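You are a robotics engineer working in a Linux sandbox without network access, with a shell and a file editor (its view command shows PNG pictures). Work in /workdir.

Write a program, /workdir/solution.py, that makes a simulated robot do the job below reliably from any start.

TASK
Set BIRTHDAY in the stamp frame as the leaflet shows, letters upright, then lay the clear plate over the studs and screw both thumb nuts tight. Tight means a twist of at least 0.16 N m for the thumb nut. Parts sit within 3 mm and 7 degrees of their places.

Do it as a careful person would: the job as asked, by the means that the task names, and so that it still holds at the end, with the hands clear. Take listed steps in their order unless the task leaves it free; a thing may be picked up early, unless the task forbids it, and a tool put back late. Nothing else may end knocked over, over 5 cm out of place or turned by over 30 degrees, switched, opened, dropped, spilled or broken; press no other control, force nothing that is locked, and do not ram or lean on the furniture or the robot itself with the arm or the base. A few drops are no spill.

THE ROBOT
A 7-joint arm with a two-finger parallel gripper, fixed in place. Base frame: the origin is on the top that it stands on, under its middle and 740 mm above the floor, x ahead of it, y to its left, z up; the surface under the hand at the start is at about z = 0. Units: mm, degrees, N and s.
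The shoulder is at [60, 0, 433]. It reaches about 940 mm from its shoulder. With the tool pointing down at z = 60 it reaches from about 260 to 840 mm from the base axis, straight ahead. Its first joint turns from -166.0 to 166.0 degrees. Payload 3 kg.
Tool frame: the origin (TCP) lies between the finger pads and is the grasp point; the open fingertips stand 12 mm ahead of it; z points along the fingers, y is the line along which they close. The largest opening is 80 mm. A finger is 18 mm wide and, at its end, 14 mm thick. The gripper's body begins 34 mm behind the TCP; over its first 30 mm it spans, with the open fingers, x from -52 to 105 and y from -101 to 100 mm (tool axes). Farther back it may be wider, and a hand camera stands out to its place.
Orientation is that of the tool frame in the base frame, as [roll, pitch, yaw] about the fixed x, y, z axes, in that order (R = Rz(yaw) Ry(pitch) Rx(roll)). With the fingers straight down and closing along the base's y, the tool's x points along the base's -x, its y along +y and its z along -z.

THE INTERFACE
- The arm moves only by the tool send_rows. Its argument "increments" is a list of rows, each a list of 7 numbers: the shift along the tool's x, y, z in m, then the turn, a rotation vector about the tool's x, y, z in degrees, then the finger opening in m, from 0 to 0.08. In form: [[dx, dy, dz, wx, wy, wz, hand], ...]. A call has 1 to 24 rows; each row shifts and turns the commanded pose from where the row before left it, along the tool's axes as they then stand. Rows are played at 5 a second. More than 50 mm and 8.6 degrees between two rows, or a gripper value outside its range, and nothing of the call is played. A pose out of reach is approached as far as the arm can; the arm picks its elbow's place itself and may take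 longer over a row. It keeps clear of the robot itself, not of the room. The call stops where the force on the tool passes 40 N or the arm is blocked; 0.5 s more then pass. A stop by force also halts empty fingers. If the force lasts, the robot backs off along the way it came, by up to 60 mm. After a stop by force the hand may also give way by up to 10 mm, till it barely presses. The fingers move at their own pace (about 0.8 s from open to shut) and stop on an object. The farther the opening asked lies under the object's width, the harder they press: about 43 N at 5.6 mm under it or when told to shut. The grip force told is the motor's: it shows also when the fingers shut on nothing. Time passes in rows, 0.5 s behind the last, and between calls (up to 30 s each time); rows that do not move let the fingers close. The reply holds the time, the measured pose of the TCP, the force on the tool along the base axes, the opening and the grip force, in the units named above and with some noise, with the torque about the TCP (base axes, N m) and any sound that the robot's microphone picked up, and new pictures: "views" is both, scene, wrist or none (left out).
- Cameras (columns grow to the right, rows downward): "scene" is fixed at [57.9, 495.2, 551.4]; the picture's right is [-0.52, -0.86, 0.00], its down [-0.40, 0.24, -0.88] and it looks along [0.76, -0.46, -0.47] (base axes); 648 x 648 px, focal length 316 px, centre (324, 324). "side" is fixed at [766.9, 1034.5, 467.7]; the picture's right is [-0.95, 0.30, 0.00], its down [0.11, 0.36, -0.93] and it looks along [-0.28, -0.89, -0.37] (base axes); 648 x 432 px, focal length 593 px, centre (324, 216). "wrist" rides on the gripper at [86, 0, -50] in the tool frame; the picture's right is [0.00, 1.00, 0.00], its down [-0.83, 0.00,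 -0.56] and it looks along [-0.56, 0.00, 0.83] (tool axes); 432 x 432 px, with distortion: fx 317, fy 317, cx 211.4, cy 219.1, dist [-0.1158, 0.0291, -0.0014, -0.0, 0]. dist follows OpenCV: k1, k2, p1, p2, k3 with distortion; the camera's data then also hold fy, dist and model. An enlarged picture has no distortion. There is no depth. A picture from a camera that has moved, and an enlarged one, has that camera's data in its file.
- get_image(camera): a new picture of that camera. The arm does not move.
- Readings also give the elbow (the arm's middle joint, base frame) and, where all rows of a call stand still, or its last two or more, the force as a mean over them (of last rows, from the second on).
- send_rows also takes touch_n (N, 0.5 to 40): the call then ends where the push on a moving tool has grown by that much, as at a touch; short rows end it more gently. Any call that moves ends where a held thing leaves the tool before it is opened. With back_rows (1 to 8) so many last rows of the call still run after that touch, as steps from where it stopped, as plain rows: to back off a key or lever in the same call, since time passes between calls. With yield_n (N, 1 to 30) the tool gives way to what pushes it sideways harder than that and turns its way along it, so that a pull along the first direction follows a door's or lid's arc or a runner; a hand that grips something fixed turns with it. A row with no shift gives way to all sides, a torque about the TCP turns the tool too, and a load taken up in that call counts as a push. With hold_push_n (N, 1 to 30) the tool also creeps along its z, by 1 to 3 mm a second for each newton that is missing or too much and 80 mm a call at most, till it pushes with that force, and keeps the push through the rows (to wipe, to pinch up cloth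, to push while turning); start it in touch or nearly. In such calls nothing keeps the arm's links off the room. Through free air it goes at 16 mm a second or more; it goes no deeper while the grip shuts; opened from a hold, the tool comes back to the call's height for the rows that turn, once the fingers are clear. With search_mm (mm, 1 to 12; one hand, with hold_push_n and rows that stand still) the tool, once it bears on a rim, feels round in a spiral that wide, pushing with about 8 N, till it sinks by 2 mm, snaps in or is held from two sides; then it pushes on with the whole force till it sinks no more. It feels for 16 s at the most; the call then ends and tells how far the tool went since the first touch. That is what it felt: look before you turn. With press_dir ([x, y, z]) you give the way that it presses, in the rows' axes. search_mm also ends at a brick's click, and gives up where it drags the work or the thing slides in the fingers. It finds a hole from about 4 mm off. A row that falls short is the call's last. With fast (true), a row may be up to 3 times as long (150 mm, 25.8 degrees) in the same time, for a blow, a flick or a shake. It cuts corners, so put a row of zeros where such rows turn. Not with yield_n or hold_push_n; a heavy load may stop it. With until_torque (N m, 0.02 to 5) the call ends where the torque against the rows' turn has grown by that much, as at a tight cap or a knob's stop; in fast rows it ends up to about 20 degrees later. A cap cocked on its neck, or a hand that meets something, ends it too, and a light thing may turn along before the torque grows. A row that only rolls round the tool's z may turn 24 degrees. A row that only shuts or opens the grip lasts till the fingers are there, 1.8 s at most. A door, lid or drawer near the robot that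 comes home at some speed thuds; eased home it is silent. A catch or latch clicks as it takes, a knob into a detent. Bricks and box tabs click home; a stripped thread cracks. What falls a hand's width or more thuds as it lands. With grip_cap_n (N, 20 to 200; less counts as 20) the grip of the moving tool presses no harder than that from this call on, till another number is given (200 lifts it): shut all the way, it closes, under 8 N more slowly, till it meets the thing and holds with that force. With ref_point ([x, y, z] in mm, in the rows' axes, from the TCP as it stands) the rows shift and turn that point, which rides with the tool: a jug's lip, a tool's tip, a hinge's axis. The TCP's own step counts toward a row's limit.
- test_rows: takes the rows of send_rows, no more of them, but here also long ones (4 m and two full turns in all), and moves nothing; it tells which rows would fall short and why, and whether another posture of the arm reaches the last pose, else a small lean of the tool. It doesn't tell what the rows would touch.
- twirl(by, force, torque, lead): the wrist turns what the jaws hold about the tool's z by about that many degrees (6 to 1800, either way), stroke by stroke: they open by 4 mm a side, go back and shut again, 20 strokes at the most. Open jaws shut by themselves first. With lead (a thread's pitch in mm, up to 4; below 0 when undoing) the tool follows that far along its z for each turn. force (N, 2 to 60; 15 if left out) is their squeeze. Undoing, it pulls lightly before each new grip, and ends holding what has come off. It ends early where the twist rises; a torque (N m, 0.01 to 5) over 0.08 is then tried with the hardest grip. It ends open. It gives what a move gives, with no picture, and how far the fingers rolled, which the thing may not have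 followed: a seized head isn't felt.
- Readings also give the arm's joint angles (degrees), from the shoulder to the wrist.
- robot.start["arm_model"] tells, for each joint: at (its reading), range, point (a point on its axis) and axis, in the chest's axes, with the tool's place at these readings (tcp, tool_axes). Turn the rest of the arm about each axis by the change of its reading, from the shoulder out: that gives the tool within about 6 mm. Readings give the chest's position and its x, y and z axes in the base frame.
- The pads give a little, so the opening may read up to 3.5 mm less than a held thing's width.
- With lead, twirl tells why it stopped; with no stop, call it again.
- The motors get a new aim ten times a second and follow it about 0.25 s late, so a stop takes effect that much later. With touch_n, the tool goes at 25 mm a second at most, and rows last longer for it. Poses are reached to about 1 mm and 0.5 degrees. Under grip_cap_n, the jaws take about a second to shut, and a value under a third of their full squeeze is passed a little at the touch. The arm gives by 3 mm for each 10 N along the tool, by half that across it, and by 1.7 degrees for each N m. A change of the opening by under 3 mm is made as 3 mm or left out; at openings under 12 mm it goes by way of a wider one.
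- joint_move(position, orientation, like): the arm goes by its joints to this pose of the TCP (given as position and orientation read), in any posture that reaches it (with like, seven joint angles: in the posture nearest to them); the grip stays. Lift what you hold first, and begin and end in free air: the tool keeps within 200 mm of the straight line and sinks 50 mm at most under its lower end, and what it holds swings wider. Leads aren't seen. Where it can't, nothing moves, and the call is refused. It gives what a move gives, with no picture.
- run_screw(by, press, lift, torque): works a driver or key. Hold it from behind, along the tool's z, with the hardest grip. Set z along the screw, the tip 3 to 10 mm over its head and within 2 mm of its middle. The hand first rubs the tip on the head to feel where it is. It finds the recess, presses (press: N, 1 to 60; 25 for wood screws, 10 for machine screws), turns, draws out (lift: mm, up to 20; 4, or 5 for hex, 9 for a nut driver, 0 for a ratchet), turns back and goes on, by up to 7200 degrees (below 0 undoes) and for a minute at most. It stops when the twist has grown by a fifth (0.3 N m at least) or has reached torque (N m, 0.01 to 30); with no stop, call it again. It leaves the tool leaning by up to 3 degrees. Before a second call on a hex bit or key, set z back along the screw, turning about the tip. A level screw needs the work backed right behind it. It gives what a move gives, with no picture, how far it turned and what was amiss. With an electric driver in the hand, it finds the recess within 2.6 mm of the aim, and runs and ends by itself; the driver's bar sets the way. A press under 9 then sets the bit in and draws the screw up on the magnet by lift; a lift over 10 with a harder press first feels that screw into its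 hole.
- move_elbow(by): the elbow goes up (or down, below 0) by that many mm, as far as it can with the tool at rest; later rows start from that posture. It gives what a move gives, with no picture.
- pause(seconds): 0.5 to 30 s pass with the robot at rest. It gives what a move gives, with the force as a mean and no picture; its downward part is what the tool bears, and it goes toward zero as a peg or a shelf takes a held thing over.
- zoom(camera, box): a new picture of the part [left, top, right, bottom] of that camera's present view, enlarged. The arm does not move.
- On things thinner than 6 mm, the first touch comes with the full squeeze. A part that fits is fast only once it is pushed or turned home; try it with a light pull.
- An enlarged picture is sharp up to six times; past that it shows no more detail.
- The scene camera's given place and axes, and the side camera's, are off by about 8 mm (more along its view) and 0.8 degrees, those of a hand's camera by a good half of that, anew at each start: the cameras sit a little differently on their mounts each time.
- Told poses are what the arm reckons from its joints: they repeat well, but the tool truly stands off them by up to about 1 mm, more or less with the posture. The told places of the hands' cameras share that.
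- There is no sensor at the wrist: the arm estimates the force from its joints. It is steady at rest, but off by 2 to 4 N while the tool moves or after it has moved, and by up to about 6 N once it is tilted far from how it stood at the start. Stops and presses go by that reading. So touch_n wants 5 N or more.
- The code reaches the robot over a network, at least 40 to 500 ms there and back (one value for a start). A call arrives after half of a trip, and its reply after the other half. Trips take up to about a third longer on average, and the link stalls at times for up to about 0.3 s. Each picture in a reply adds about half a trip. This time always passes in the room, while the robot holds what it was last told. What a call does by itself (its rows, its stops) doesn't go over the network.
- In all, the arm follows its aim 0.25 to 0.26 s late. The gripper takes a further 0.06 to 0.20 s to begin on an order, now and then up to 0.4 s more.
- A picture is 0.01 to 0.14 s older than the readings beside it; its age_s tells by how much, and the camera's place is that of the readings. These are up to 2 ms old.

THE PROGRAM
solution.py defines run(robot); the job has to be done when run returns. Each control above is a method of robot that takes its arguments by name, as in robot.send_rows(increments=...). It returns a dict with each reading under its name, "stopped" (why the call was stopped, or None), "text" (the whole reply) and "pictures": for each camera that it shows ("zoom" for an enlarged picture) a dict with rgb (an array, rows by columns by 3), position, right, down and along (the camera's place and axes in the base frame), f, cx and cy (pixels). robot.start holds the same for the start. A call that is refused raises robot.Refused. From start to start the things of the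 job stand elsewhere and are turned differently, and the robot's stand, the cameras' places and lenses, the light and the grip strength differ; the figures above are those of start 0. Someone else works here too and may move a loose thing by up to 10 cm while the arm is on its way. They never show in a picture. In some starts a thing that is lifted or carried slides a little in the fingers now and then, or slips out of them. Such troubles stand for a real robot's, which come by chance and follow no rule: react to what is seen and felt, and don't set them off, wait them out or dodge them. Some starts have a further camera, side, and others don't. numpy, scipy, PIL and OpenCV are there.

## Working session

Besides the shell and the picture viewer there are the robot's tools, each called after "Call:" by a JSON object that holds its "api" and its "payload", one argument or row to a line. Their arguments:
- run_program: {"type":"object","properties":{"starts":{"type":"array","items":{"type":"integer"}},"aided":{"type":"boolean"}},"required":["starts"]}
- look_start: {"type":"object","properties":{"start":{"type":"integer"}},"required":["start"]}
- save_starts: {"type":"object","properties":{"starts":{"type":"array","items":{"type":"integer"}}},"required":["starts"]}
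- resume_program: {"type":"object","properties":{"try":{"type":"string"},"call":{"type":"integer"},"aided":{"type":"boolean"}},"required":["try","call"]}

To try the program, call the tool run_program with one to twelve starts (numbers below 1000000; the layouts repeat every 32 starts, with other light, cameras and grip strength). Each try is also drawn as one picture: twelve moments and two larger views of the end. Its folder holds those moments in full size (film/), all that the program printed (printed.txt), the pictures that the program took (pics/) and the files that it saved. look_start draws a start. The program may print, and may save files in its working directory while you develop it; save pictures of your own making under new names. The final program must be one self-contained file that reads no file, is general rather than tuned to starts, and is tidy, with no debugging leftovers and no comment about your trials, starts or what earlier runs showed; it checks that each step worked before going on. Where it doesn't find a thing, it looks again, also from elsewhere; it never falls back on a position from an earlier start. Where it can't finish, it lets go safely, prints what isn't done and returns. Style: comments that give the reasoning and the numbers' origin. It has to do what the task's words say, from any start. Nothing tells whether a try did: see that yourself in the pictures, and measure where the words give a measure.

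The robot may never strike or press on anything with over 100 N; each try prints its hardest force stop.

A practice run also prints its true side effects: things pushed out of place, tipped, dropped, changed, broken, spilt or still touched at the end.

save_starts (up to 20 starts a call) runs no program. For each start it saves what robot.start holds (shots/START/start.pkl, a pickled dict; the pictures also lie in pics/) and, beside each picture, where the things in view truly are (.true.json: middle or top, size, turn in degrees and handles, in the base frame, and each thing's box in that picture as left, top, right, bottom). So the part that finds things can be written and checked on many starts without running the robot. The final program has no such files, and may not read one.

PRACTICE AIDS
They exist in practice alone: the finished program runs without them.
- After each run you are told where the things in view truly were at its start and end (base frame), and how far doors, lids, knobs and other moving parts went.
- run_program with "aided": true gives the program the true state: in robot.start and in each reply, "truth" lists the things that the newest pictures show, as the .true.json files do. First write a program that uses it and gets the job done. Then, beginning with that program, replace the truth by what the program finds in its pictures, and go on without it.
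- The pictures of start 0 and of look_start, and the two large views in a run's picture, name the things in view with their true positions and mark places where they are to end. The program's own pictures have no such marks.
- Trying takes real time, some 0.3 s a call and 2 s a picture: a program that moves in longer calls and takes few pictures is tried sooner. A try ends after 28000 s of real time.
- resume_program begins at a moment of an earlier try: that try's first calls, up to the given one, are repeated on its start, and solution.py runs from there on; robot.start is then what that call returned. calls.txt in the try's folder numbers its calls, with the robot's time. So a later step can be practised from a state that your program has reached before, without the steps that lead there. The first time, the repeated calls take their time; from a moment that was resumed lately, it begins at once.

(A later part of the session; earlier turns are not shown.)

```bash
cd /workdir && cat src/e_room.py src/f_kinds.py src/g_start.py
```

```text
# ---------------------------------------------------------------- what the hand must keep clear of
RACK_SIZE, BOARD_SIZE = (210.0, 112.0, 18.0), (360.0, 75.0, 9.0)
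LEAFLET_WIDTH, LEAFLET_DEPTH, LEAFLET_HEIGHT = 420.0, 193.0, 265.0


def box(T, low, high):
    """A box as its middle's pose and its half sizes."""
    low, high = np.array(low, float), np.array(high, float)
    return T @ pose((low + high) / 2), (high - low) / 2


def block(T, width, depth, height):
    return box(T, (-width / 2, -depth / 2, 0), (width / 2, depth / 2, height))


def outside(points, half):
    """Distance from a box, for points in its axes; below 0 inside it."""
    d = abs(points) - half
    return norm(np.maximum(d, 0), axis=-1) + np.minimum(d.max(-1), 0)


def edge_points(T, half):
    rows = []
    for along in range(3):
        t = np.linspace(-1, 1, int(half[along] / 2) + 2)
        for a, b in itertools.product((-1, 1), repeat=2):
            rows.append(np.roll(np.stack(np.broadcast_arrays(t, a, b), 1), along, 1) * half)
    return apply(T, np.vstack(rows))


@functools.cache
def hand_boxes(gap):
    """Low and high corners of the hand's parts in the tool's axes, the fingertips first."""
    y = gap / 2
    fingers = [((-9, y, -6), (9, y + 14, 12)), ((-10, y + 4, -14), (10, y + 20, -6)), ((-11, y + 6, -36), (11, y + 26, -14))]
    boxes = [b for low, high in fingers for b in ((low, high), ((low[0], -high[1], low[2]), (high[0], -low[1], high[2])))]
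    boxes += [((-30, -101, -105), (30, 101, -35)), ((-52, -26, -100), (-29, 26, -42)),
              ((68, -16, -85), (105, 16, -42)), ((30, -20, -110), (80, 20, -62))]
    return np.array(boxes, float)


class Room:
    """Named groups of boxes."""

    def __init__(self):
        self.things = {}
        self.put('table', [block(pose(-50 * UP), 4000, 4000, 50)], edges=False)
        # The robot's stand; a mast rises from one of its rear corners.
        self.put('stand', [box(np.eye(4), (-200, -122, 0), (145, 225, 100)), block(pose((-155, 180, 100)), 70, 70, 700)])

    def put(self, name, boxes, edges=True):
        points = np.vstack([edge_points(*b) for b in boxes]) if edges and boxes else np.zeros((0, 3))
        self.things[name] = (boxes, points)
        self.cache = {}

    def shrunk(self, by):
        """The room with the sides of all things drawn in by that many mm."""
        room = Room()
        for name, (boxes, points) in self.things.items():
            room.put(name, [(T, np.maximum(half - (by, by, 0), 1)) for T, half in boxes], len(points) > 0)
        return room

    def without(self, names):
        names = frozenset(names)
        if names not in self.cache:
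            things = [thing for name, thing in self.things.items() if name not in names]
            boxes = [b for thing in things for b in thing[0]]
            self.cache[names] = (np.array([inv(T) for T, _ in boxes]), np.array([half for _, half in boxes]),
                                 np.vstack([thing[1] for thing in things]))
        return self.cache[names]

    def distance(self, points, but=()):
        """Each point's distance from the nearest thing."""
        into, halves, _ = self.without(but)
        return outside(np.atleast_2d(points) @ into[:, :3, :3].transpose(0, 2, 1) + into[:, None, :3, 3], halves[:, None]).min(0)

    def away(self, point, *names):
        """The point's distance from the nearest of these things."""
        return min((outside(apply(inv(T), point), half) for name in names for T, half in self.things.get(name, ([],))[0]),
                   default=np.inf)

    def clearance(self, T, gap, but=(), load=None):
        """The least distance from the hand, the wrist and the points of a load to any thing."""
        boxes = hand_boxes(round(gap))
        own = np.vstack([corners(*b) for b in boxes] + ([] if load is None else [load]))
        wrist = wrist_of(T)
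        # The wrist and the forearm, which runs from it to above the shoulder, count as balls.
        balls = np.vstack([apply(T, [(0, 0, -140), (0, 0, -200), (0, 0, -250)]), wrist,
                           wrist + 110 * unit(SHOULDER + 250 * UP - wrist)])
        least = (self.distance(np.vstack([apply(T, own), balls]), but)
                 - np.r_[np.zeros(len(own)), 58, 58, 58, 70, 62]).min()
        points = (self.without(but)[2] - T[:3, 3]) @ T[:3, :3]
        points = points[(abs(points + (-25, 0, 50)) < (110, 130, 95)).all(1)]
        if len(points):
            least = min(least, outside(points[:, None] - boxes.mean(1), (boxes[:, 1] - boxes[:, 0]) / 2).min())
        return least

    def route(self, A, B, gap, load=None):
        """Poses from A to B: up, across at the least height that clears everything, and down."""
        routes = []
        # A low way keeps a fall short. Loose parts may be where they weren't seen, but stand no
        # more than 40 mm high.
        own = np.vstack([corners(*b) for b in hand_boxes(round(gap))] + ([] if load is None else [load]))
        lowest = 48 - min((own @ T[2, :3]).min() for T in (A, B))
        for height in (lowest, lowest + 25, lowest + 55, 180, 250, 330, 400):
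            a, b = (reachable(at_height(T, max(T[2, 3], height))) for T in (A, B))
            across = sweep(a, b)
            poses = [T for P, Q in zip([a] + across, across) for T in line(P, Q, 25, 10)]
            clear = min(self.clearance(T, gap, load=load) for T in poses)
            up, down = (line(P, Q, 30) if norm(P - Q) > 1 else [] for P, Q in ((A, a), (b, B)))
            routes.append((clear, up + across + down))
            if clear > min(12, self.clearance(a, gap, load=load) - 1, self.clearance(b, gap, load=load) - 1):
                return routes[-1][1]
        clear, poses = max(routes, key=lambda r: r[0])
        if clear < 0:
            raise Trouble('there is no clear way for the hand')
        return poses

    def floors(self, point, slack):
        """The heights that a thing near this point may rest at."""
        heights = [0.0]
        for name in ('board', 'rack', 'frame'):
            for T, half in self.things.get(name, ([], None))[0][:1]:
                away = outside(apply(inv(T), point)[:2], half[:2])
                if away < slack:
                    heights = ([] if away < -slack else heights) + [T[2, 3] + half[2]]
        return heights


class Plan:
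    """The survey's pictures laid over one another, as seen from above, in the frame's axes."""
    STEP, HALF = 2.0, (460, 380)

    def __init__(self, views, frame):
        self.views = views
        self.origin = frame @ pose((-110, 0, -frame[2, 3]))

    def layers(self, z, feature):
        layers = [view.flatten(shifted(self.origin, z * UP), self.HALF, self.STEP, feature(view.colours()))
                  for view in self.views]
        return np.ma.array([image for image, _ in layers], mask=[~shown for _, shown in layers])

    def place(self, column, row, angle=0.0):
        return self.origin @ flat(column * self.STEP - self.HALF[0], row * self.STEP - self.HALF[1], 0, angle)

    def points(self, columns, rows):
        return apply(self.origin, np.column_stack([columns * self.STEP - self.HALF[0], rows * self.STEP - self.HALF[1], 0 * rows]))

    def find(self, z, feature, pattern):
        image = np.ma.median(self.layers(z, feature), 0)
        score, *place = pattern_matches(image.filled(0).astype(np.float32) * 4, ~np.ma.getmaskarray(image),
                                        pattern, np.arange(-9, 9.1, 1), 1)[0]
        dbg('   plan', round(score, 2))
        return self.place(*place) if score > 0.4 else None

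    def wooden(self, size):
        """The rack or the board: their wood is redder than the table's. Only the rim counts, since
        things lie on them."""
        def paint(x, y):
            out = np.maximum(abs(x) * self.STEP - size[0] / 2, abs(y) * self.STEP - size[1] / 2)
            return np.where(abs(out) < 12, 1.0 * (out < 0), np.nan)

        return self.find(size[2], lambda c: np.clip(np.log(c[..., 0] / c[..., 1]), 0.14, 0.34),
                         (paint, int((np.hypot(*size[:2]) / 2 + 17) / self.STEP)))

    def leaflet(self):
        """The middle of the leaflet's foot: its paper is bluer than the table."""
        def paint(x, y):
            x, y = abs(x) * self.STEP - LEAFLET_WIDTH / 2, y * self.STEP
            return np.where((x < 30) & (y > -12) & (y < 24), 1.0 * ((x < 0) & (y > 0)), np.nan)

        return self.find(0, lambda c: np.clip(np.log(c[..., 2] / c[..., 1]), -0.24, -0.08),
                         (paint, int((LEAFLET_WIDTH / 2 + 32) / self.STEP)))

    def bare(self):
        """Where at least one picture shows bare table, and where any shows anything."""
        def like_table(colours):
            hue, saturation, _ = cv2.split(cv2.cvtColor(colours, cv2.COLOR_RGB2HSV))
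            return ((hue > 26) & (hue < 65) & (saturation > 0.15) & (saturation < 0.44)).astype(np.float32)

        layers = self.layers(0, like_table)
        return layers.max(0).filled(0) > 0.5, layers.count(0) > 0


# ---------------------------------------------------------------- the parts and their grasps
Grasp = collections.namedtuple('Grasp', 'cost tool width')  # `tool` is in the part's axes


def grasp(cost, width, centre, yaw, pitch, depth, aside=0.0):
    """The grasp that has the point `centre` between the pads, `depth` mm ahead of the TCP."""
    axes = hand(yaw, pitch)
    return Grasp(cost, pose(np.array(centre) - axes @ (aside, 0, depth), axes), width)


def on_floor(view, T, height, slack):
    """A picture tells a thing's direction better than its distance. So a thing that is seen at
    about this height is slid along its ray onto it; otherwise the answer is None."""
    if T is None or abs(T[2, 3] - height) > slack:
        return None
    return pose(view.on_level(view.project(T[:3, 3]), height), T[:3, :3])


def best_slide(view, axes, marks):
    """Tries all slides of up to 8 mm and pivots of up to 24 degrees in the plane y = 0 of `axes`,
    and returns the one, as for moved(), that puts the marks' edges on steps in their pictures.
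    The camera itself may be up to 1.5 mm off sideways."""
    asides = np.arange(-1.5, 1.6, 0.5)
    slides = np.array(list(itertools.product(np.arange(-8, 8.1, 0.25), np.arange(-6, 6.1, 1.5), range(-24, 25, 2))))
    x, z, c, s = slides[:, :1], slides[:, 1:2], np.cos(np.radians(slides[:, 2:])), np.sin(np.radians(slides[:, 2:]))
    scale = view.scale(axes[:3, 3])
    # Of two like fits, the one nearer to no slide wins.
    score = -0.02 * np.sqrt(norm(slides / (2, 3, 6), axis=1)) - 0.02 * abs(asides[:, None])
    sideways = view.project(apply(axes, (0, 1, 0))) - view.project(axes[:3, 3])
    for image, edges, signed in marks:
        points, tangents, outward = placed_edges(axes, edges)
        at = view.project(points)
        shown = view.shows(at)
        normal = unit(view.project(points + 0.1 * tangents) - at)[:, ::-1] * (1, -1)
        normal *= np.sign(((view.project(points + 0.1 * outward) - at) * normal).sum(1))[:, None]
        p = edges[shown, 0]
        slid = np.stack(np.broadcast_arrays(c * p[:, 0] + s * p[:, 2] + x, p[:, 1], c * p[:, 2] - s * p[:, 0] + z), -1)
        projected = view.project(apply(axes, slid))
        log = cv2.GaussianBlur(np.log(image + 12), (0, 0), 0.2 * scale).reshape(*image.shape[:2], -1)
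        gradients = np.gradient(log, axis=(1, 0))
        for row, y in zip(score, asides):
            pixels = np.clip(np.round(projected + y * sideways), 0, view.size - 1).astype(int)
            slope = sum(gradients[k][pixels[..., 1], pixels[..., 0]] * normal[shown, k, None] for k in (0, 1))
            # A step of 15 % in a colour counts nearly in full, and a stronger one no more.
            row += np.tanh((slope[..., 0] if signed else norm(slope, axis=2)) * scale / 0.25).mean(1)
    y, best = np.unravel_index(score.argmax(), score.shape)
    x, z, pivot = slides[best]
    return np.array([x, asides[y], z, 0, pivot, 0])


class Part:
    """A loose thing. T is its pose as last seen, or None; `held` its pose in the tool's axes."""
    turns = (0,)                # the turns about its axis that leave it the same
    # The ways to set it down, as an axis to tip it about and angles. It rests at the first angle,
    # and settles there when it is let go at another: one grasp can't turn it by over 85 degrees.
    stands, lies = [('y', 0)], []
    perches = ()                # the heights that it may come to rest at when it falls on the frame
    squeeze = 25.0
    hover = 55.0                # from this high over its grasp the camera has all of it in view
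    steady = 4.0                # a pivot in the fingers under this many degrees is not told from none

    def __init__(self, name, paint=None):
        self.name, self.paint = name, paint
        self.T = self.held = self.last = None
        self.upset = False      # whether it lay or leaned when it was last seen
        self.riders = {}        # the parts that are mounted on it, and their poses in its axes
        self.failed = []        # the tool poses at which a grasp of it failed

    @property
    def points(self):
        return np.vstack(self.bodies)

    @property
    def middle(self):
        return self.points.mean(0)

    def boxes(self, T):
        return [box(T, body.min(0), body.max(0)) for body in self.bodies] \
            + [b for part, own in self.riders.items() for b in part.boxes(T @ own)]

    def outline(self, T):
        return np.vstack([edge_points(*b) for b in self.boxes(T)])

    def standing(self, axes, at):
        """The pose with these axes in which it rests on the table round that point."""
        return pose((*(at - axes @ self.middle)[:2], -(self.points @ axes[2]).min()), axes)

    def spot(self, view, point):
        """The patch of its paint that is nearest to the point, or None."""
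        spots = [(norm(view.project(p) - view.project(point)) / view.scale(point), mask)
                 for p, mask in paint_spots(view, self.paint, point[2])]
        away, mask = min(spots, key=lambda s: s[0], default=(99, None))
        return mask if away < 28 else None

    def paint_share(self, view, mask, T):
        """How much of the mask lies on its painted body."""
        return (mask & view.outline(apply(T, self.painted))).sum() / mask.sum()

    def fallen(self, sights):
        """Its pose from views and their masks, when it isn't upright, and a score of up to 1.
        The paint's outline gives some likely poses; the edges tell them apart."""
        orientations = np.array([rot('z', yaw) @ rot('y', tilt) @ rot('z', roll) for yaw in range(0, 360, 15)
                                 for tilt in range(20, 181, 20) for roll in self.rolls])
        images, fits = [view.colours() for view, _ in sights], []
        for T in itertools.islice(outline_fits(sights, self.painted, orientations), 8):
            for reaches in ((2.5, 1.5), (1.2, 0.8)):
                T, met = fit_views([(view, image, self.all_edges(view, T)) for (view, _), image in zip(sights, images)],
                                   T, ALL, reaches, faint=0.008)
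            if apply(T, self.points)[:, 2].min() > -4:
                fits.append((met * np.mean([self.paint_share(*sight, T) for sight in sights]), T))
        dbg('   fits', self.name, [(float(round(s, 2)), round(np.degrees(np.arccos(T[2, 2])))) for s, T in fits])
        score, T = max(fits, key=lambda fit: fit[0], default=(0, None))
        return T, score

    def fit_held(self, view, tool, held):
        """Its pose in the fingers, and the share of its edges met. The pads leave it free to
        slide and to pivot between them."""
        T = tool @ held
        middle = apply(T, self.bodies[0].mean(0))
        ray = unit(middle - view.eye)
        across = unit(np.cross(tool[:3, 1], ray))
        # In these axes z is the ray, along which the picture tells least.
        axes = pose(middle, np.column_stack([across, np.cross(ray, across), ray]))
        own = inv(axes) @ T
        slide = best_slide(view, axes, [(image, np.stack(placed_edges(own, edges), 1), signed)
                                        for image, edges, signed in self.marks(view, T)])
        axes = moved(axes, slide)
        edges = np.stack(placed_edges(own, self.edges(view, axes @ own)), 1)
        axes, _ = fit_edges(view, view.colours(), axes, edges, [0, 1], (0.8,), faint=0.004)
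        axes, met = fit_edges(view, view.colours(), axes, edges, [0, 1, 2, 4], (0.5, 0.4), faint=0.004)
        return inv(tool) @ axes @ own, met

    def marks(self, view, T):
        """What it is known by: pictures, each with edges and whether their sign counts."""
        return [(view.colours(), self.edges(view, T), False)]


class Peg(Part):
    bodies = (HEAD, STEM, RUBBER)
    painted, rolls, all_edges = HEAD, range(0, 180, 30), staticmethod(peg_edges)
    # It lies on its head's edge and its stem's end.
    lies = [('y', 84, 98), ('y', -84, -98), ('x', 81, 95), ('x', -81, -95)]
    perches = (8, 15, 22)       # in a socket, seated or stuck
    reach = 36.0                # how much is enlarged round it
    # The fingers are 18 mm wide and the sockets 17 apart, so a grasp off the head's middle clears
    # the neighbour. Only a peg that has fallen over is taken by its stem.
    grasps = [grasp(cost + extra, width, (0, 0, -6), yaw, pitch, depth, aside)
              for yaw, width, cost in ((0, 22, 0), (180, 22, 0), (90, 16, 0.3), (270, 16, 0.3))
              for pitch in (*range(-110, 111, 10), -35, 35)
              for depth, aside, extra in ((8, 0, 0), (8, 2.5, 0.1), (8, -2.5, 0.1), (11, 0, 0.7),
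                                          (11, 3, 0.9), (11, -3, 0.9), (14, 0, 2.0))] \
        + [grasp(1.0 + extra, width, (0, 0, -24), yaw, pitch, depth)
           for yaw, width in ((0, 16), (180, 16), (90, 12), (270, 12))
           for pitch in range(80, 281, 10) for depth, extra in ((8, 0), (11, 0.7), (14, 2.0))]

    def __init__(self, letter):
        super().__init__('peg ' + letter, letter)

    def upright(self, view, point, floor):
        near = view.on_level(view.project(point), floor + PEG_HEIGHT)
        return on_floor(view, read_letter(view, self.paint, near, 16), floor + PEG_HEIGHT, 5)

    def edges(self, view, T):
        return np.vstack([peg_edges(view, T, creases=False)] + [edges for _, edges, _ in self.marks(view, T)[1:]])

    def marks(self, view, T):
        ink = [(paint_image(view, self.paint), ink_edges(self.paint)[::2], True)]
        # Of a peg that lay, it isn't known which way round the letter stands.
        readable = not self.upset and bool(apply(inv(T), view.eye)[2] > 20)
        return [(view.colours(), peg_edges(view, T), False)] + ink * readable


class Nut(Part):
    bodies = (corners((-11, -11, -10), (11, 11, 0)), corners((-6, -6, -14), (6, 6, -10)))
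    turns = range(0, 360, 15)
    painted, rolls, all_edges = NUT, [0], staticmethod(nut_edges)
    stands, lies = [('y', 0, -15, 15)], [('y', 90, 80, 105)]
    perches = (47, 53)          # on the plate, or on a stud's tip
    reach = 30.0
    grasps = [grasp(extra, 23, (0, 0, -5), 0, pitch, depth) for pitch in range(-180, 180, 5)
              for depth, extra in ((6, 0), (9, 0.5), (12, 1.5), (14, 2.5))]

    @property
    def points(self):
        return NUT

    def boxes(self, T):
        return [box(T @ flat(0, 0, 0, yaw), (-11.3, -5, -12), (11.3, 5, 0)) for yaw in range(0, 180, 45)]

    def upright(self, view, point, floor):
        near = view.on_level(view.project(point), floor + 14)
        return on_floor(view, upright_nut(view, near, 14), floor + 14, 4.5)

    def fallen(self, sights):
        T, score = super().fallen(sights)
        # Its x is turned to point up the slope, so that one of its grasps closes level.
        return T if T is None else T @ flat(0, 0, 0, np.degrees(np.arctan2(T[2, 1], T[2, 0]))), score

    def edges(self, view, T):
        return nut_edges(view, T)


class Plate(Part):
    bodies = (PLATE,)
    turns = (0, 180)
    perches = (41, 48, 55)      # over both studs, over one, or on their tips
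    reach = 120.0
    squeeze = 30.0
    hover = 130.0
    steady = 1.5
    # Gripped 35 mm off its middle, one of its holes lies in the camera's view.
    grasps = [grasp(abs(x + 35) / 40 + extra, 30, (x, 0, -3), 0, pitch, depth) for x in range(-75, 76, 10)
              for pitch in range(-25, 41, 5) for depth, extra in ((6, 0), (8, 0.3), (10, 0.8))]

    def fit_held(self, view, tool, held):
        T, met = fit_plate(view, tool @ held, ALL, (3.0, 1.5, 0.8))
        return inv(tool) @ T, met


class Frame(Part):
    bodies = (corners((-105, -22, -16.5), (105, 22, 0)),
              *(corners((x - r, -r, 0), (x + r, r, top)) for x in (-STUD_X, STUD_X)
                for r, top in ((7.5, COLLAR_TOP), (3, STUD_TOP))))
    middle = np.zeros(3)
    squeeze = 40.0
    hover = 110.0

    @property
    def clamped(self):
        return any(isinstance(part, Plate) for part in self.riders)

    @property
    def points(self):
        """It stands on its pegs' tips once the plate keeps them from being pushed up."""
        return np.vstack([*self.bodies] + [RUBBER + PEG_TOP * UP] * self.clamped)

    @property
    def grasps(self):
        """By its sides near the middle, where it hangs level. Only 6.5 mm of them stand out of the
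        holder. Grasps are left out in which the hand would meet what is on the frame."""
        room = Room()
        room.put(self.name, self.boxes(np.eye(4)))
        grasps = [grasp(abs(x) / 25 + extra, 44, (x, 0, 9 * np.sin(np.radians(pitch)) - depth), yaw, pitch, 12)
                  for x in range(-30, 31, 10) for yaw in (0, 180) for pitch in range(0, 21, 5)
                  for depth, extra in ((11, 0), (5.3, 0.3))]
        return [grip for grip in grasps if room.clearance(grip.tool, 56, ('table', 'stand')) > 3]


# ---------------------------------------------------------------- getting to know the place
HIGH = 380.0    # the fingers then pass over all that stands on the table; the leaflet is 265 high


def frame_sightings(arm):
    """Likely places of the frame, each with the camera and picture that show it."""
    found = [(score, name, view, T) for name, picture in arm.robot.start['pictures'].items()
             for view in [View(picture)] for score, T in frame_candidates(view)]
    for _, name, view, T in sorted(found, key=lambda f: -f[0])[:5]:
        yield name, view, T
    # The hand starts near the job. It looks all round from there, then from nearer the base.
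    start = within(arm.T[:3, 3], 380, 520)
    for spot in (start, within(start, 380, 380)):
        spot[2] = HIGH
        arm.straight(at_height(arm.aim, HIGH), 40)
        for roll in (0, 55, 105, -55, -110, -160):
            arm.swing(pose(spot, hand(azimuth(spot) - roll)))
            view = arm.picture()
            for _, T in frame_candidates(view)[:2]:
                yield 'wrist', view, T
            # The arm may have been in the fixed camera's way.
            if roll in (105, -160):
                view = View(arm.robot.get_image(camera='scene')['pictures']['scene'])
                for _, T in frame_candidates(view)[:2]:
                    yield 'scene', view, T


def find_frame(arm):
    """The frame's rough pose, seen from close by."""
    for name, view, guess in frame_sightings(arm):
        box = view.box_round(apply(guess, [(-110, 0, 0), (110, 0, 0)]), 35)
        if box is None or name == 'wrist' and norm(view.told[:3, 3] - (arm.T @ arm.camera)[:3, 3]) > 5:
            continue
        T = match_sockets(View(arm.robot.zoom(camera=name, box=box)['pictures']['zoom']), guess, 40, 6)
        dbg('sighting', name, guess[:3, 3], T if T is None else T[:3, 3])
        if T is None:
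            continue
        arm.straight(at_height(arm.aim, HIGH), 40)
        over = vantage(T[:3, 3], 0, 300, 22)
        arm.swing(reachable(at_height(over, HIGH)), 0)
        arm.swing(over)
        view = arm.zoom(apply(T, [(-110, 0, 0), (110, 0, 0)]), 50)
        T = view and match_sockets(view, T, 60, 9)
        if T is not None:
            return at_height(T, FRAME_TOP)
    raise Trouble('the stamp frame is not to be seen')


def calibrate(arm, frame):
    """Measures the hand camera's mounting on the frame's sockets, and returns the frame's pose.

    The told mounting is off by some 5 mm and half a degree; a peg has 0.5 mm of play."""
    views = []
    for roll, distance, slant in ((0, 240, 35), (85, 200, 25), (0, 140, 30), (-90, 150, 30),
                                  (-170, 200, 20), (-90, 260, 35)):
        arm.swing(vantage(frame[:3, 3], roll, distance, slant), 2)
        view = arm.zoom(apply(frame, [(-70, 0, 0), (70, 0, 0)]), 22)
        match = view and match_sockets(view, frame, 14, 3)
        if match is not None:
            views.append((view, match))
    if len(views) < 4:
        raise Trouble('the sockets showed in only %d of 6 views' % len(views))
    frame, arm.mount, miss = fit_mount(views, frame)
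    dbg('FRAME', frame[:3, 3], yaw_of(frame), 'mount', arm.mount[:3, 3], turn_between(np.eye(4), arm.mount), 'miss', miss, len(views))
    for view, _ in views:
        view.T = view.told @ arm.mount
    return numbers_in_front([view for view, _ in views], frame)
```

```bash
cd /workdir && cat src/h_bench.py src/i_plan.py
```

```text
# ---------------------------------------------------------------- keeping track of the parts
WORD = 'BIRTHDAY'
# Six wide views cover the work area round the frame; these are their middles in its axes.
OVERLOOK = ((80, -140), (-140, -140), (-360, -140), (-360, 100), (-140, 100), (80, 100))


class Bench:
    """What is known of the table and the things on it."""

    def __init__(self, arm, frame):
        self.arm, self.room = arm, Room()
        self.home = frame       # the frame's pose at the start, the numbers at -y
        self.frame = Frame('frame')
        self.started = {}       # the studs that hold their nuts, and where they were felt
        self.pegs = [Peg(letter) for letter in WORD]
        self.nuts = [Nut('first nut', 'nut'), Nut('second nut', 'nut')]
        self.plate = Plate('plate')
        self.parts = self.pegs + self.nuts + [self.plate]
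        self.leads = []         # (paint, point) of patches that may be parts
        self.load = None        # the part in the fingers

    @property
    def filled(self):
        """The sockets that hold their pegs."""
        return [k for k, peg in enumerate(self.pegs) if peg in self.frame.riders]

    def put(self, part, T):
        """Notes where a part is; None where that isn't known."""
        part.T = T
        if T is not None:
            part.last, part.upset = apply(T, part.middle), T[2, 2] < 0.999
        self.room.put(part.name, [] if T is None or part in self.frame.riders else part.boxes(T))
        for rider, own in part.riders.items():
            self.put(rider, None if T is None else T @ own)

    def mount(self, part, T):
        """Notes that the part sits on the frame at T, or with None that it no longer does."""
        if T is None:
            del self.frame.riders[part]
        else:
            self.frame.riders[part] = inv(self.frame.T) @ T
        self.put(part, T)
        self.put(self.frame, self.frame.T)

    def travel(self, T, opening=None):
        """Takes the hand to the pose by a clear way, and in a posture that leaves it room to turn."""
        arm = self.arm
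        load = self.load and self.load.outline(self.load.held)
        gap = arm.gap if self.load else max(arm.gap, opening or 0)
        arrived = arm.follow(self.room.route(arm.aim, T, gap, load) + [T], opening)
        if arm.twisted if arrived else arm.stop == OUT_OF_REACH:
            dbg('UNTWIST', arm.reply['joint angles'])
            height = 190 if min(self.room.away(P[:3, 3], 'leaflets') for P in (arm.T, T)) > 300 else HIGH
            if arm.straight(reachable(at_height(arm.aim, max(arm.aim[2, 3], height))), 30) or arm.T[2, 3] > height - 40:
                arm.untwist(reachable(at_height(T, max(T[2, 3], height))))
            arrived = arm.follow(self.room.route(arm.aim, T, gap, load) + [T], opening)
        if not arrived:
            raise Trouble('the arm was stopped: ' + arm.stop)

    def overlook(self, roll=0.0, shift=0.0):
        """Wide pictures of the whole work area, from above the leaflet's height."""
        arm, views = self.arm, []
        arm.straight(reachable(at_height(arm.aim, max(arm.aim[2, 3], 330))), 40)
        for x, y in OVERLOOK:
            point = apply(self.home, (x + shift, y - abs(shift), -FRAME_TOP))
            T = reachable(looking_at(point, hand(azimuth(point) - roll, 15), 400, 28), 25)
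            # The wall stands some 380 mm behind the frame.
            T = reachable(shifted(T, -self.home[:3, 1] * max(apply(inv(self.home), T[:3, 3])[1] - 200, 0)))
            if arm.swing(T):
                views.append(arm.picture())
        if len(views) < 3:
            raise Trouble('the arm was stopped on its look round')
        return views

    def survey(self):
        views = self.overlook()
        # The table in front of the frame is mostly bare, so its colour tells the camera's cast.
        patches = [view.flatten(self.home @ pose((-80, -140, -FRAME_TOP)), (200, 70), 4) for view in views]
        table = np.vstack([image[shown] for image, shown in patches]) + 1.0
        table = table[table.max(1) < 250]
        self.arm.gain[:] = TABLE_COLOUR / np.median(table / table[:, 1:2], 0)
        self.furnish(Plan(views, self.home))
        self.note_leads(views)
        # Parts that stand upright are known by their marks, so these are settled first.
        for fallen, part in itertools.product((False, True), self.parts):
            self.follow_leads(part, 0, fallen)

    def furnish(self, plan):
        """Fills the room with what stands round the frame."""
        room, floor = self.room, at_height(self.home, 0)
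        room.put('holder', [block(floor, 236, 68, 13), block(floor, 223, 57, HOLDER_RIM),
                            block(floor, 279, 24, 8), block(floor, 267, 10, 11)])
        self.put(self.frame, self.home)
        rack, board, leaflet = plan.wooden(RACK_SIZE), plan.wooden(BOARD_SIZE), plan.leaflet()
        if rack is not None:
            # The two spare pegs stand in it.
            room.put('rack', [block(rack, *RACK_SIZE)])
            room.put('spares', [block(rack @ pose((*at, 0)), 22, 28, 39) for at in ((0, 33), (-40, -33))])
        if board is not None:
            # The plate comes on two rails.
            room.put('board', [block(board, *BOARD_SIZE)] + [block(board @ pose((x, 0, 0)), 16, 60, 18) for x in (-115, 5)])
            self.plate.last = apply(board, (-55, 0, 21))
        if leaflet is None:
            raise Trouble('the leaflet is not to be seen, so the hand cannot keep clear of it')
        # Another kit's leaflet leans beside it, and the wall is right behind their tops.
        lean = leaflet @ pose(turn=rot('x', -np.degrees(np.arctan2(LEAFLET_DEPTH, LEAFLET_HEIGHT))))
        length = np.hypot(LEAFLET_DEPTH, LEAFLET_HEIGHT)
        room.put('leaflets', [box(lean, (-LEAFLET_WIDTH / 2 - 10, -3, 0), (LEAFLET_WIDTH / 2 + 10, 200, length)),
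                              box(lean, (LEAFLET_WIDTH / 2 + 40, -20, 0), (900, 200, length))])
        room.put('wall', [box(leaflet, (-2000, LEAFLET_DEPTH, 0), (2000, 900, 2000))], edges=False)
        # Whatever isn't bare table beyond the frame's right end belongs to the other kit.
        bare, seen = plan.bare()
        rows, columns = np.nonzero(cv2.morphologyEx((seen & ~bare).astype(np.uint8), cv2.MORPH_OPEN, np.ones((17, 17))))
        points = plan.points(columns, rows)
        local = apply(inv(floor), points)
        other = (local[:, 0] > 185) & (local[:, 1] > -120) & (room.distance(points, set(room.things) - {'stand'}) > 70)
        if other.any():
            room.put('other kit', [box(floor, (*local[other, :2].min(0) - 5, 0), (700, 300, 62))])
        rows, columns = np.nonzero(cv2.erode(cv2.medianBlur(bare.astype(np.uint8), 21), np.ones((31, 31)), borderValue=0)[::8, ::8])
        self.bare = plan.points(8 * columns, 8 * rows)

    def foreign(self, point):
        """Whether a patch of paint there belongs to a leaflet, the other kit or a spare peg."""
        return self.room.away(point, 'leaflets', 'wall', 'stand', 'other kit') < 0 or self.room.away(point, 'spares') < 2

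    def note_leads(self, views):
        """Gathers the patches of paint in wide pictures; those that more of them show come first."""
        groups = []
        for view, paint in itertools.product(views, PAINT):
            for point, _ in paint_spots(view, paint):
                if self.foreign(point) or radius(point) > 950:
                    continue
                same = [points for kind, points in groups if kind == paint and norm(points[0] - point) < 25]
                same[0].append(point) if same else groups.append((paint, [point]))
        self.leads = [(paint, np.median(points, 0)) for paint, points in sorted(groups, key=lambda g: -len(g[1]))]
        dbg('leads', [(k, len(p), apply(inv(self.home), p[0])[:2].astype(int).tolist()) for k, p in groups])

    def taken(self, point, slack, paint=None):
        """Whether a known peg or nut is at that point; with `paint`, one that may show in it."""
        return any(part.T is not None and norm((part.last - point)[:2]) < slack
                   for part in self.pegs + self.nuts if paint in (None, part.paint, ALIKE.get(part.paint)))

    def viewpoint(self, point, distance, attempt):
        """A clear pose over the point; each attempt looks from another side."""
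        rolls = np.roll((0, -90, 90, -170), -attempt)
        for roll in rolls:
            T = vantage(point, roll, distance, 27, 135)
            if self.room.clearance(T, self.arm.gap) > 20:
                return T
        return vantage(point, 0, 400, 27)

    def confirm(self, part):
        """The pose of a known part as it is seen from here, or None where it has gone."""
        if part is self.frame:
            return self.read_frame(part.T)
        view = self.arm.zoom(part.last, part.reach)
        if view and part.upset:
            # One picture can't better the three that it was fitted to.
            mask = part.spot(view, apply(part.T, part.painted.mean(0)))
            return part.T if mask is not None and part.paint_share(view, mask, part.T) > 0.7 else None
        return self.recognise(part, part.last, view)

    def recognise(self, part, point, view=None):
        """The pose of a part that stands upright near the point, or None."""
        view = view or self.arm.zoom(point, part.reach)
        if view is None:
            return None
        floors = self.room.floors(point, 16)
        perches = [*part.perches] * bool(self.room.away(point * (1, 1, 0), 'holder') < 10)
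        if part is self.plate:
            # It lies on its rails, or else on whatever is under it.
            for top in [24.0] + [floor + 6 for floor in floors + perches]:
                T = find_plate(view, pose(view.on_level(view.project(point), top)), 45)
                T = on_floor(view, T, top, 4.5)
                if T is not None:
                    return T
            return None
        return next((T for floor in floors + perches for T in [part.upright(view, point, floor)] if T is not None), None)

    def examine(self, part, point, attempt):
        """The pose of the part, however it lies, from pictures of that point from three sides; or None."""
        views = []
        for side in range(attempt, attempt + 4):
            self.travel(self.viewpoint(point, 170, side))
            view = self.arm.zoom(point, part.reach + 6)
            T = view and self.recognise(part, point, view)
            if T is not None:
                return T
            if view and part.spot(view, point) is not None and all(norm(view.eye - other.eye) > 50 for other in views):
                views.append(view)
            if len(views) == 3:
                break
        # Where two paints are alike, the better fit decides what lies there.
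        rival = next((other for other in self.pegs + self.nuts if other.paint == ALIKE.get(part.paint)), None)
        fits = []
        for kind in filter(None, (part, rival)):
            sights = [(view, mask) for view in views for mask in [kind.spot(view, point)] if mask is not None]
            fits.append(kind.fallen(sights) if len(sights) > 1 else (None, 0))
        keep('fallen%d' % self.arm.robot.n, (part.name, [plain(view) for view in views], point, fits))
        T, score = fits[0]
        # An upright part is known by its marks alone, which tell which way round it stands.
        return T if score > 0.55 and score == max(score for _, score in fits) and T[2, 2] < 0.99 else None

    def read_frame(self, guess):
        """The frame's pose from the letters in it, which are sought round the guess; or None."""
        seats = {k: socket(guess, k)[:3, 3] for k in self.filled}
        view = self.arm.zoom(list(seats.values()), 24)
        letters = {k: view and read_letter(view, WORD[k], seat, 10, True) for k, seat in seats.items()}
        letters = {k: T[:3, 3] for k, T in letters.items() if T is not None and abs(yaw_of(inv(guess) @ T)) < 20}
        if len(letters) < 3:
            return None
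        # The letters' height is seen to a millimetre; on the table and in the holder it is known.
        seen = np.median([p[2] for p in letters.values()])
        top = next((z for z in (PEG_HEIGHT, FRAME_TOP + PEG_TOP) if abs(seen - z) < 3), seen)
        along, middle = np.polyfit(SOCKET_X[list(letters)], view.on_level(view.project(list(letters.values())), top), 1)
        dbg('   word', list(letters), 'seen %.1f' % seen, 'scale %.3f' % norm(along), middle)
        if abs(norm(along) - 1) > 0.06:
            return None
        # On the table, pegs that no plate holds down are pushed up.
        top = FRAME_SIZE[2] if top == PEG_HEIGHT and not self.frame.clamped else top - PEG_TOP
        return flat(*middle[:2], top, np.degrees(np.arctan2(along[1], along[0])))

    def scan(self, point, attempt, distance=240):
        """Looks down on the point and notes the missing parts that stand round it. Returns each
        missing part's patches of paint."""
        self.travel(self.viewpoint(point, distance, attempt))
        view, patches = self.arm.picture(), {}
        for part in self.pegs + self.nuts:
            if part.T is not None or part is self.load:
                continue
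            spots = [p for p, _ in paint_spots(view, part.paint)]
            # Glare can bleach a part's top, so the point itself is tried, too.
            spots += [p for paint, p in self.leads if paint == part.paint and norm(p - point) < 5
                      and all(norm(p - q) > 20 for q in spots)]
            patches[part] = [spot for spot in sorted(spots, key=lambda p: norm(p - point)) if norm(spot - point) < 0.6 * distance
                             and not self.foreign(spot) and view.shows(view.project(spot), 25)]
            for spot in patches[part]:
                if part.T is None and not self.taken(spot, 16, part.paint):
                    self.note(part, self.recognise(part, spot))
        return patches

    def note(self, part, T):
        """Notes a peg or nut that was found, unless it is one that is known already."""
        if T is not None and not self.taken(apply(T, part.middle), 10):
            self.put(part, T)
            dbg('found', part.name, apply(T, part.middle), round(yaw_of(T)), round(np.degrees(np.arccos(T[2, 2]))))

    def follow_leads(self, part, attempt, fallen=True):
        """Looks where the part was last and where its paint showed."""
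        if part.T is not None:
            return
        if part is self.plate:
            return self.look_for_plate(attempt)
        if part is self.frame:
            return self.look_for_frame(attempt)
        examined = []
        for point in [part.last] * (part.last is not None) + [p for paint, p in self.leads if paint == part.paint]:
            if part.T is not None or point is not part.last and self.taken(point, 20, part.paint):
                continue
            for spot in self.scan(point, attempt, 300 if point is part.last else 240)[part]:
                if fallen and part.T is None and not self.taken(spot, 16, part.paint) \
                        and all(norm(spot - p) > 20 for p in examined):
                    examined.append(spot)
                    self.note(part, self.examine(part, spot, attempt))

    def look_for_plate(self, attempt):
        plate = self.plate
        points = [] if plate.last is None else [plate.last]
        if attempt:
            points += [apply(self.home, (x, y, -20)) for x, y in OVERLOOK]
        for point in points:
            self.travel(self.viewpoint(point, 300, attempt))
            view = self.arm.picture()
            for T in (find_plate(view, pose((*point[:2], top)), 130) for top in (24, 6)):
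                T = None if T is None else self.recognise(plate, T[:3, 3])
                if T is not None:
                    dbg('found plate', T[:3, 3], yaw_of(T))
                    return self.put(plate, T)

    def look_for_frame(self, attempt):
        """Any one letter in it tells where to read the others."""
        frame, pegs = self.frame, [self.pegs[k] for k in self.filled]
        leads = [point for paint, point in self.leads if attempt and paint in [peg.paint for peg in pegs]]
        for point in [frame.last] + leads:
            self.scan(point, attempt, 280)
            guesses = [peg.T @ inv(frame.riders[peg]) for peg in pegs if peg.T is not None]
            self.put(frame, next((T for T in map(self.read_frame, guesses) if T is not None), None))
            if frame.T is not None:
                return

    def find(self, part):
        for attempt in range(4):
            if attempt and part.T is None and part is not self.plate:
                self.note_leads(self.overlook((0, 0, -70, 60)[attempt], (0, 0, 70, -70)[attempt]))
            self.follow_leads(part, attempt)
        if part.T is None:
            raise Trouble('the %s is not to be seen' % part.name)

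    def free_spot(self, part):
        """A place on the bare table, well within reach, with room for the part and the hand."""
        room = np.minimum(self.room.distance(self.bare + 10 * UP, ('table', part.name)), 125)
        # A long part needs room at its ends, too, in one way of laying it at least.
        ends = [[side * 0.4 * np.ptp(part.points[:, 0]) * rot('z', yaw)[:, 0] for side in (-1, 0, 1)] for yaw in range(0, 180, 30)]
        away, nearest = KDTree(self.bare).query(self.bare + np.array(ends)[:, :, None])
        room = np.where(away < 12, room[nearest], 0).min(1).max(0)
        cost = -3 * room + np.array([2 * max(abs(radius(p) - 520) - 60, 0) + 0.2 * norm(p - part.last) for p in self.bare])
        if room[cost.argmin()] < 45:
            raise Trouble('there is no free place on the table')
        return self.bare[cost.argmin()]


# ---------------------------------------------------------------- choosing grasps
# A place is a part's pose with a cost, and the angle that it is to be turned there, clockwise.
# A stance is the hand's pose and opening for one place.
Place = collections.namedtuple('Place', 'cost T span', defaults=[0])
Stance = collections.namedtuple('Stance', 'cost place tool opening')
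Move = collections.namedtuple('Move', 'cost grasp start end')


def worst(measure, tools, *arguments):
    """The highest of the measure's answers for these poses, or None if one of them is None."""
    answers = list(itertools.takewhile(lambda answer: answer is not None, (measure(T, *arguments) for T in tools)))
    return max(answers) if len(answers) == len(tools) else None


class Planner:
    """Finds the cheapest grasp for taking a part from one place to another. A cost of 1 stands
    for a lean of 40 degrees, or for 3 mm of clearance where 5 are wanted."""

    def __init__(self, room, part, grasps=None):
        self.room, self.part, self.but = room, part, (part.name,)
        self.grasps = grasps or part.grasps
        self.known = {}

    def strain(self, tool):
        """The cost of a pose for the arm, or None where it can't be had."""
        # Leaning by more than 53 degrees, the hand's body would be on the table.
        if tool[2, 2] > -0.6:
            return None
        spare = min(reserve(tool), reserve(shifted(tool, self.part.hover * UP)))
        roll = lean_and_roll(tool)[1]
        margin = min(roll - ROLL_RANGE[0], ROLL_RANGE[1] - roll)
        if spare < 0 or margin < 0:
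            return None
        failures = sum(norm((T - tool)[:3, 3]) < 5 and norm(turn_between(T, tool)) < 15 for T in self.part.failed)
        # Leaning with the wrist straight or bent back, the forearm may spin round to its stop.
        lean = tilt_of(tool) * (1 if nominal_joints(tool)[5] > 10 else 1.6)
        return lean / 40 + max(15 - spare, 0) / 20 + max(20 - margin, 0) / 40 + 2 * failures

    def crowding(self, tool, width):
        """The cost of what stands round the hand and the opening that goes with it, or None."""
        best = None
        for play, cost in ((6, 0.0), (3, 0.6)):
            opening = width + 2 * play
            # The fingertips may come close to what is under them, but want room at their sides.
            clear = self.room.clearance(shifted(tool, 3 * UP), opening, self.but)
            if clear < 0.5 or min(self.room.clearance(tool, gap, self.but) for gap in (opening, width)) < 0.7:
                continue
            cost += max(5 - clear, 0) / 2
            if best is None or cost < best[0]:
                best = cost, opening
            if cost < 0.6:
                break
        return best

    def options(self, places):
        """For each grasp, its stances at these places by the arm's cost alone, cheapest first."""
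        key = id(places)
            table = {}
            for place in places:
                turned = np.array([place.T @ flat(0, 0, 0, -a) for a in np.arange(0, place.span + 1, 22.5)])
                for k, grip in enumerate(self.grasps):
                    tools = turned @ grip.tool
                    strain = worst(self.strain, tools)
                    if strain is not None:
                        table.setdefault(k, []).append((place.cost + strain, place, tools))
            self.known[key] = places, {k: sorted(rows, key=lambda r: r[0]) for k, rows in table.items()}, {}
        return self.known[key][1:]

    def stance(self, k, places):
        table, stances = self.options(places)
        if k not in stances:
            best = None
            for cost, place, tools in table.get(k, ()):
                if best and cost >= best.cost:
                    break
                crowding = worst(self.crowding, tools, self.grasps[k].width)
                if crowding and (best is None or cost + crowding[0] < best.cost):
                    best = Stance(cost + crowding[0], place, tools[0], crowding[1])
            stances[k] = best
        return stances[k]

    def cheapest(self, sources, targets):
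        starts, ends = self.options(sources)[0], self.options(targets)[0]
        grasps, best = self.grasps, None
        for least, k in sorted((grasps[k].cost + starts[k][0][0] + ends[k][0][0], k) for k in starts if k in ends):
            if best and least >= best.cost:
                break
            start = self.stance(k, sources)
            end = start and self.stance(k, targets)
            if end and (best is None or grasps[k].cost + start.cost + end.cost < best.cost):
                best = Move(grasps[k].cost + start.cost + end.cost, grasps[k], start, end)
        return best

    def stages(self, at):
        """The ways to stand the part at that point of the table, and the ways to lay it there.
        Each is a list of places that come to the same."""
        part = self.part

        def ways(tips, yaws):
            stages = [[Place(abs(angle - angles[0]) / 30, part.standing(
                rot('z', azimuth(at) + yaw) @ rot(axis, angle) @ rot('z', turn), at)) for angle in angles for turn in part.turns]
                for axis, *angles in tips for yaw in yaws]
            return [stage for stage in stages if self.room.distance(part.outline(stage[0].T), ('table', part.name)).min() > 12]

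        return ways(part.stands, range(0, 360 // len(part.turns), 30)), ways(part.lies, range(0, 360, 90))

    def plan(self, goals, spot):
        """The next move, and whether it ends at a goal. If the part is upset, or no one grasp suits
        both ends, it is first stood on the table at `spot()`, or, failing that, laid there."""
        part = self.part
        here = [Place(0, part.T @ flat(0, 0, 0, turn)) for turn in part.turns]
        direct = None if part.upset else self.cheapest(here, goals)
        if direct and direct.cost < 4.5:
            return direct, True
        upright, lying = self.stages(spot())
        standing = sum(upright[::2], [])
        best = self.by_way_of(here, upright, goals)
        # A second grasp takes time and is one more chance for a slip.
        if direct and (best is None or direct.cost < best[0] + 1):
            return direct, True
        # Where it is hemmed in, a steep grasp is safer, though it leaves the part lying.
        if best is None or best[1].start.cost > 3:
            best = min(filter(None, (best, self.by_way_of(here, lying, standing))), key=lambda way: way[1].start.cost, default=None)
        # The room's boxes are generous, and the fingers stop at a touch: so at last the part is
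        # tried where they nearly fit.
        for by in (3, 6, 9):
            best = best or Planner(self.room.shrunk(by), part).by_way_of(here, upright + lying, standing)
        if best is None:
            raise Trouble('the %s cannot be gripped where it is' % part.name)
        return best[1], False

    def by_way_of(self, here, stages, goals):
        ways = []
        for stage in stages:
            first = self.cheapest(here, stage)
            second = first and self.cheapest(stage, goals)
            if second:
                ways.append((first.cost + second.cost, first))
        return min(ways, key=lambda way: way[0], default=None)
```

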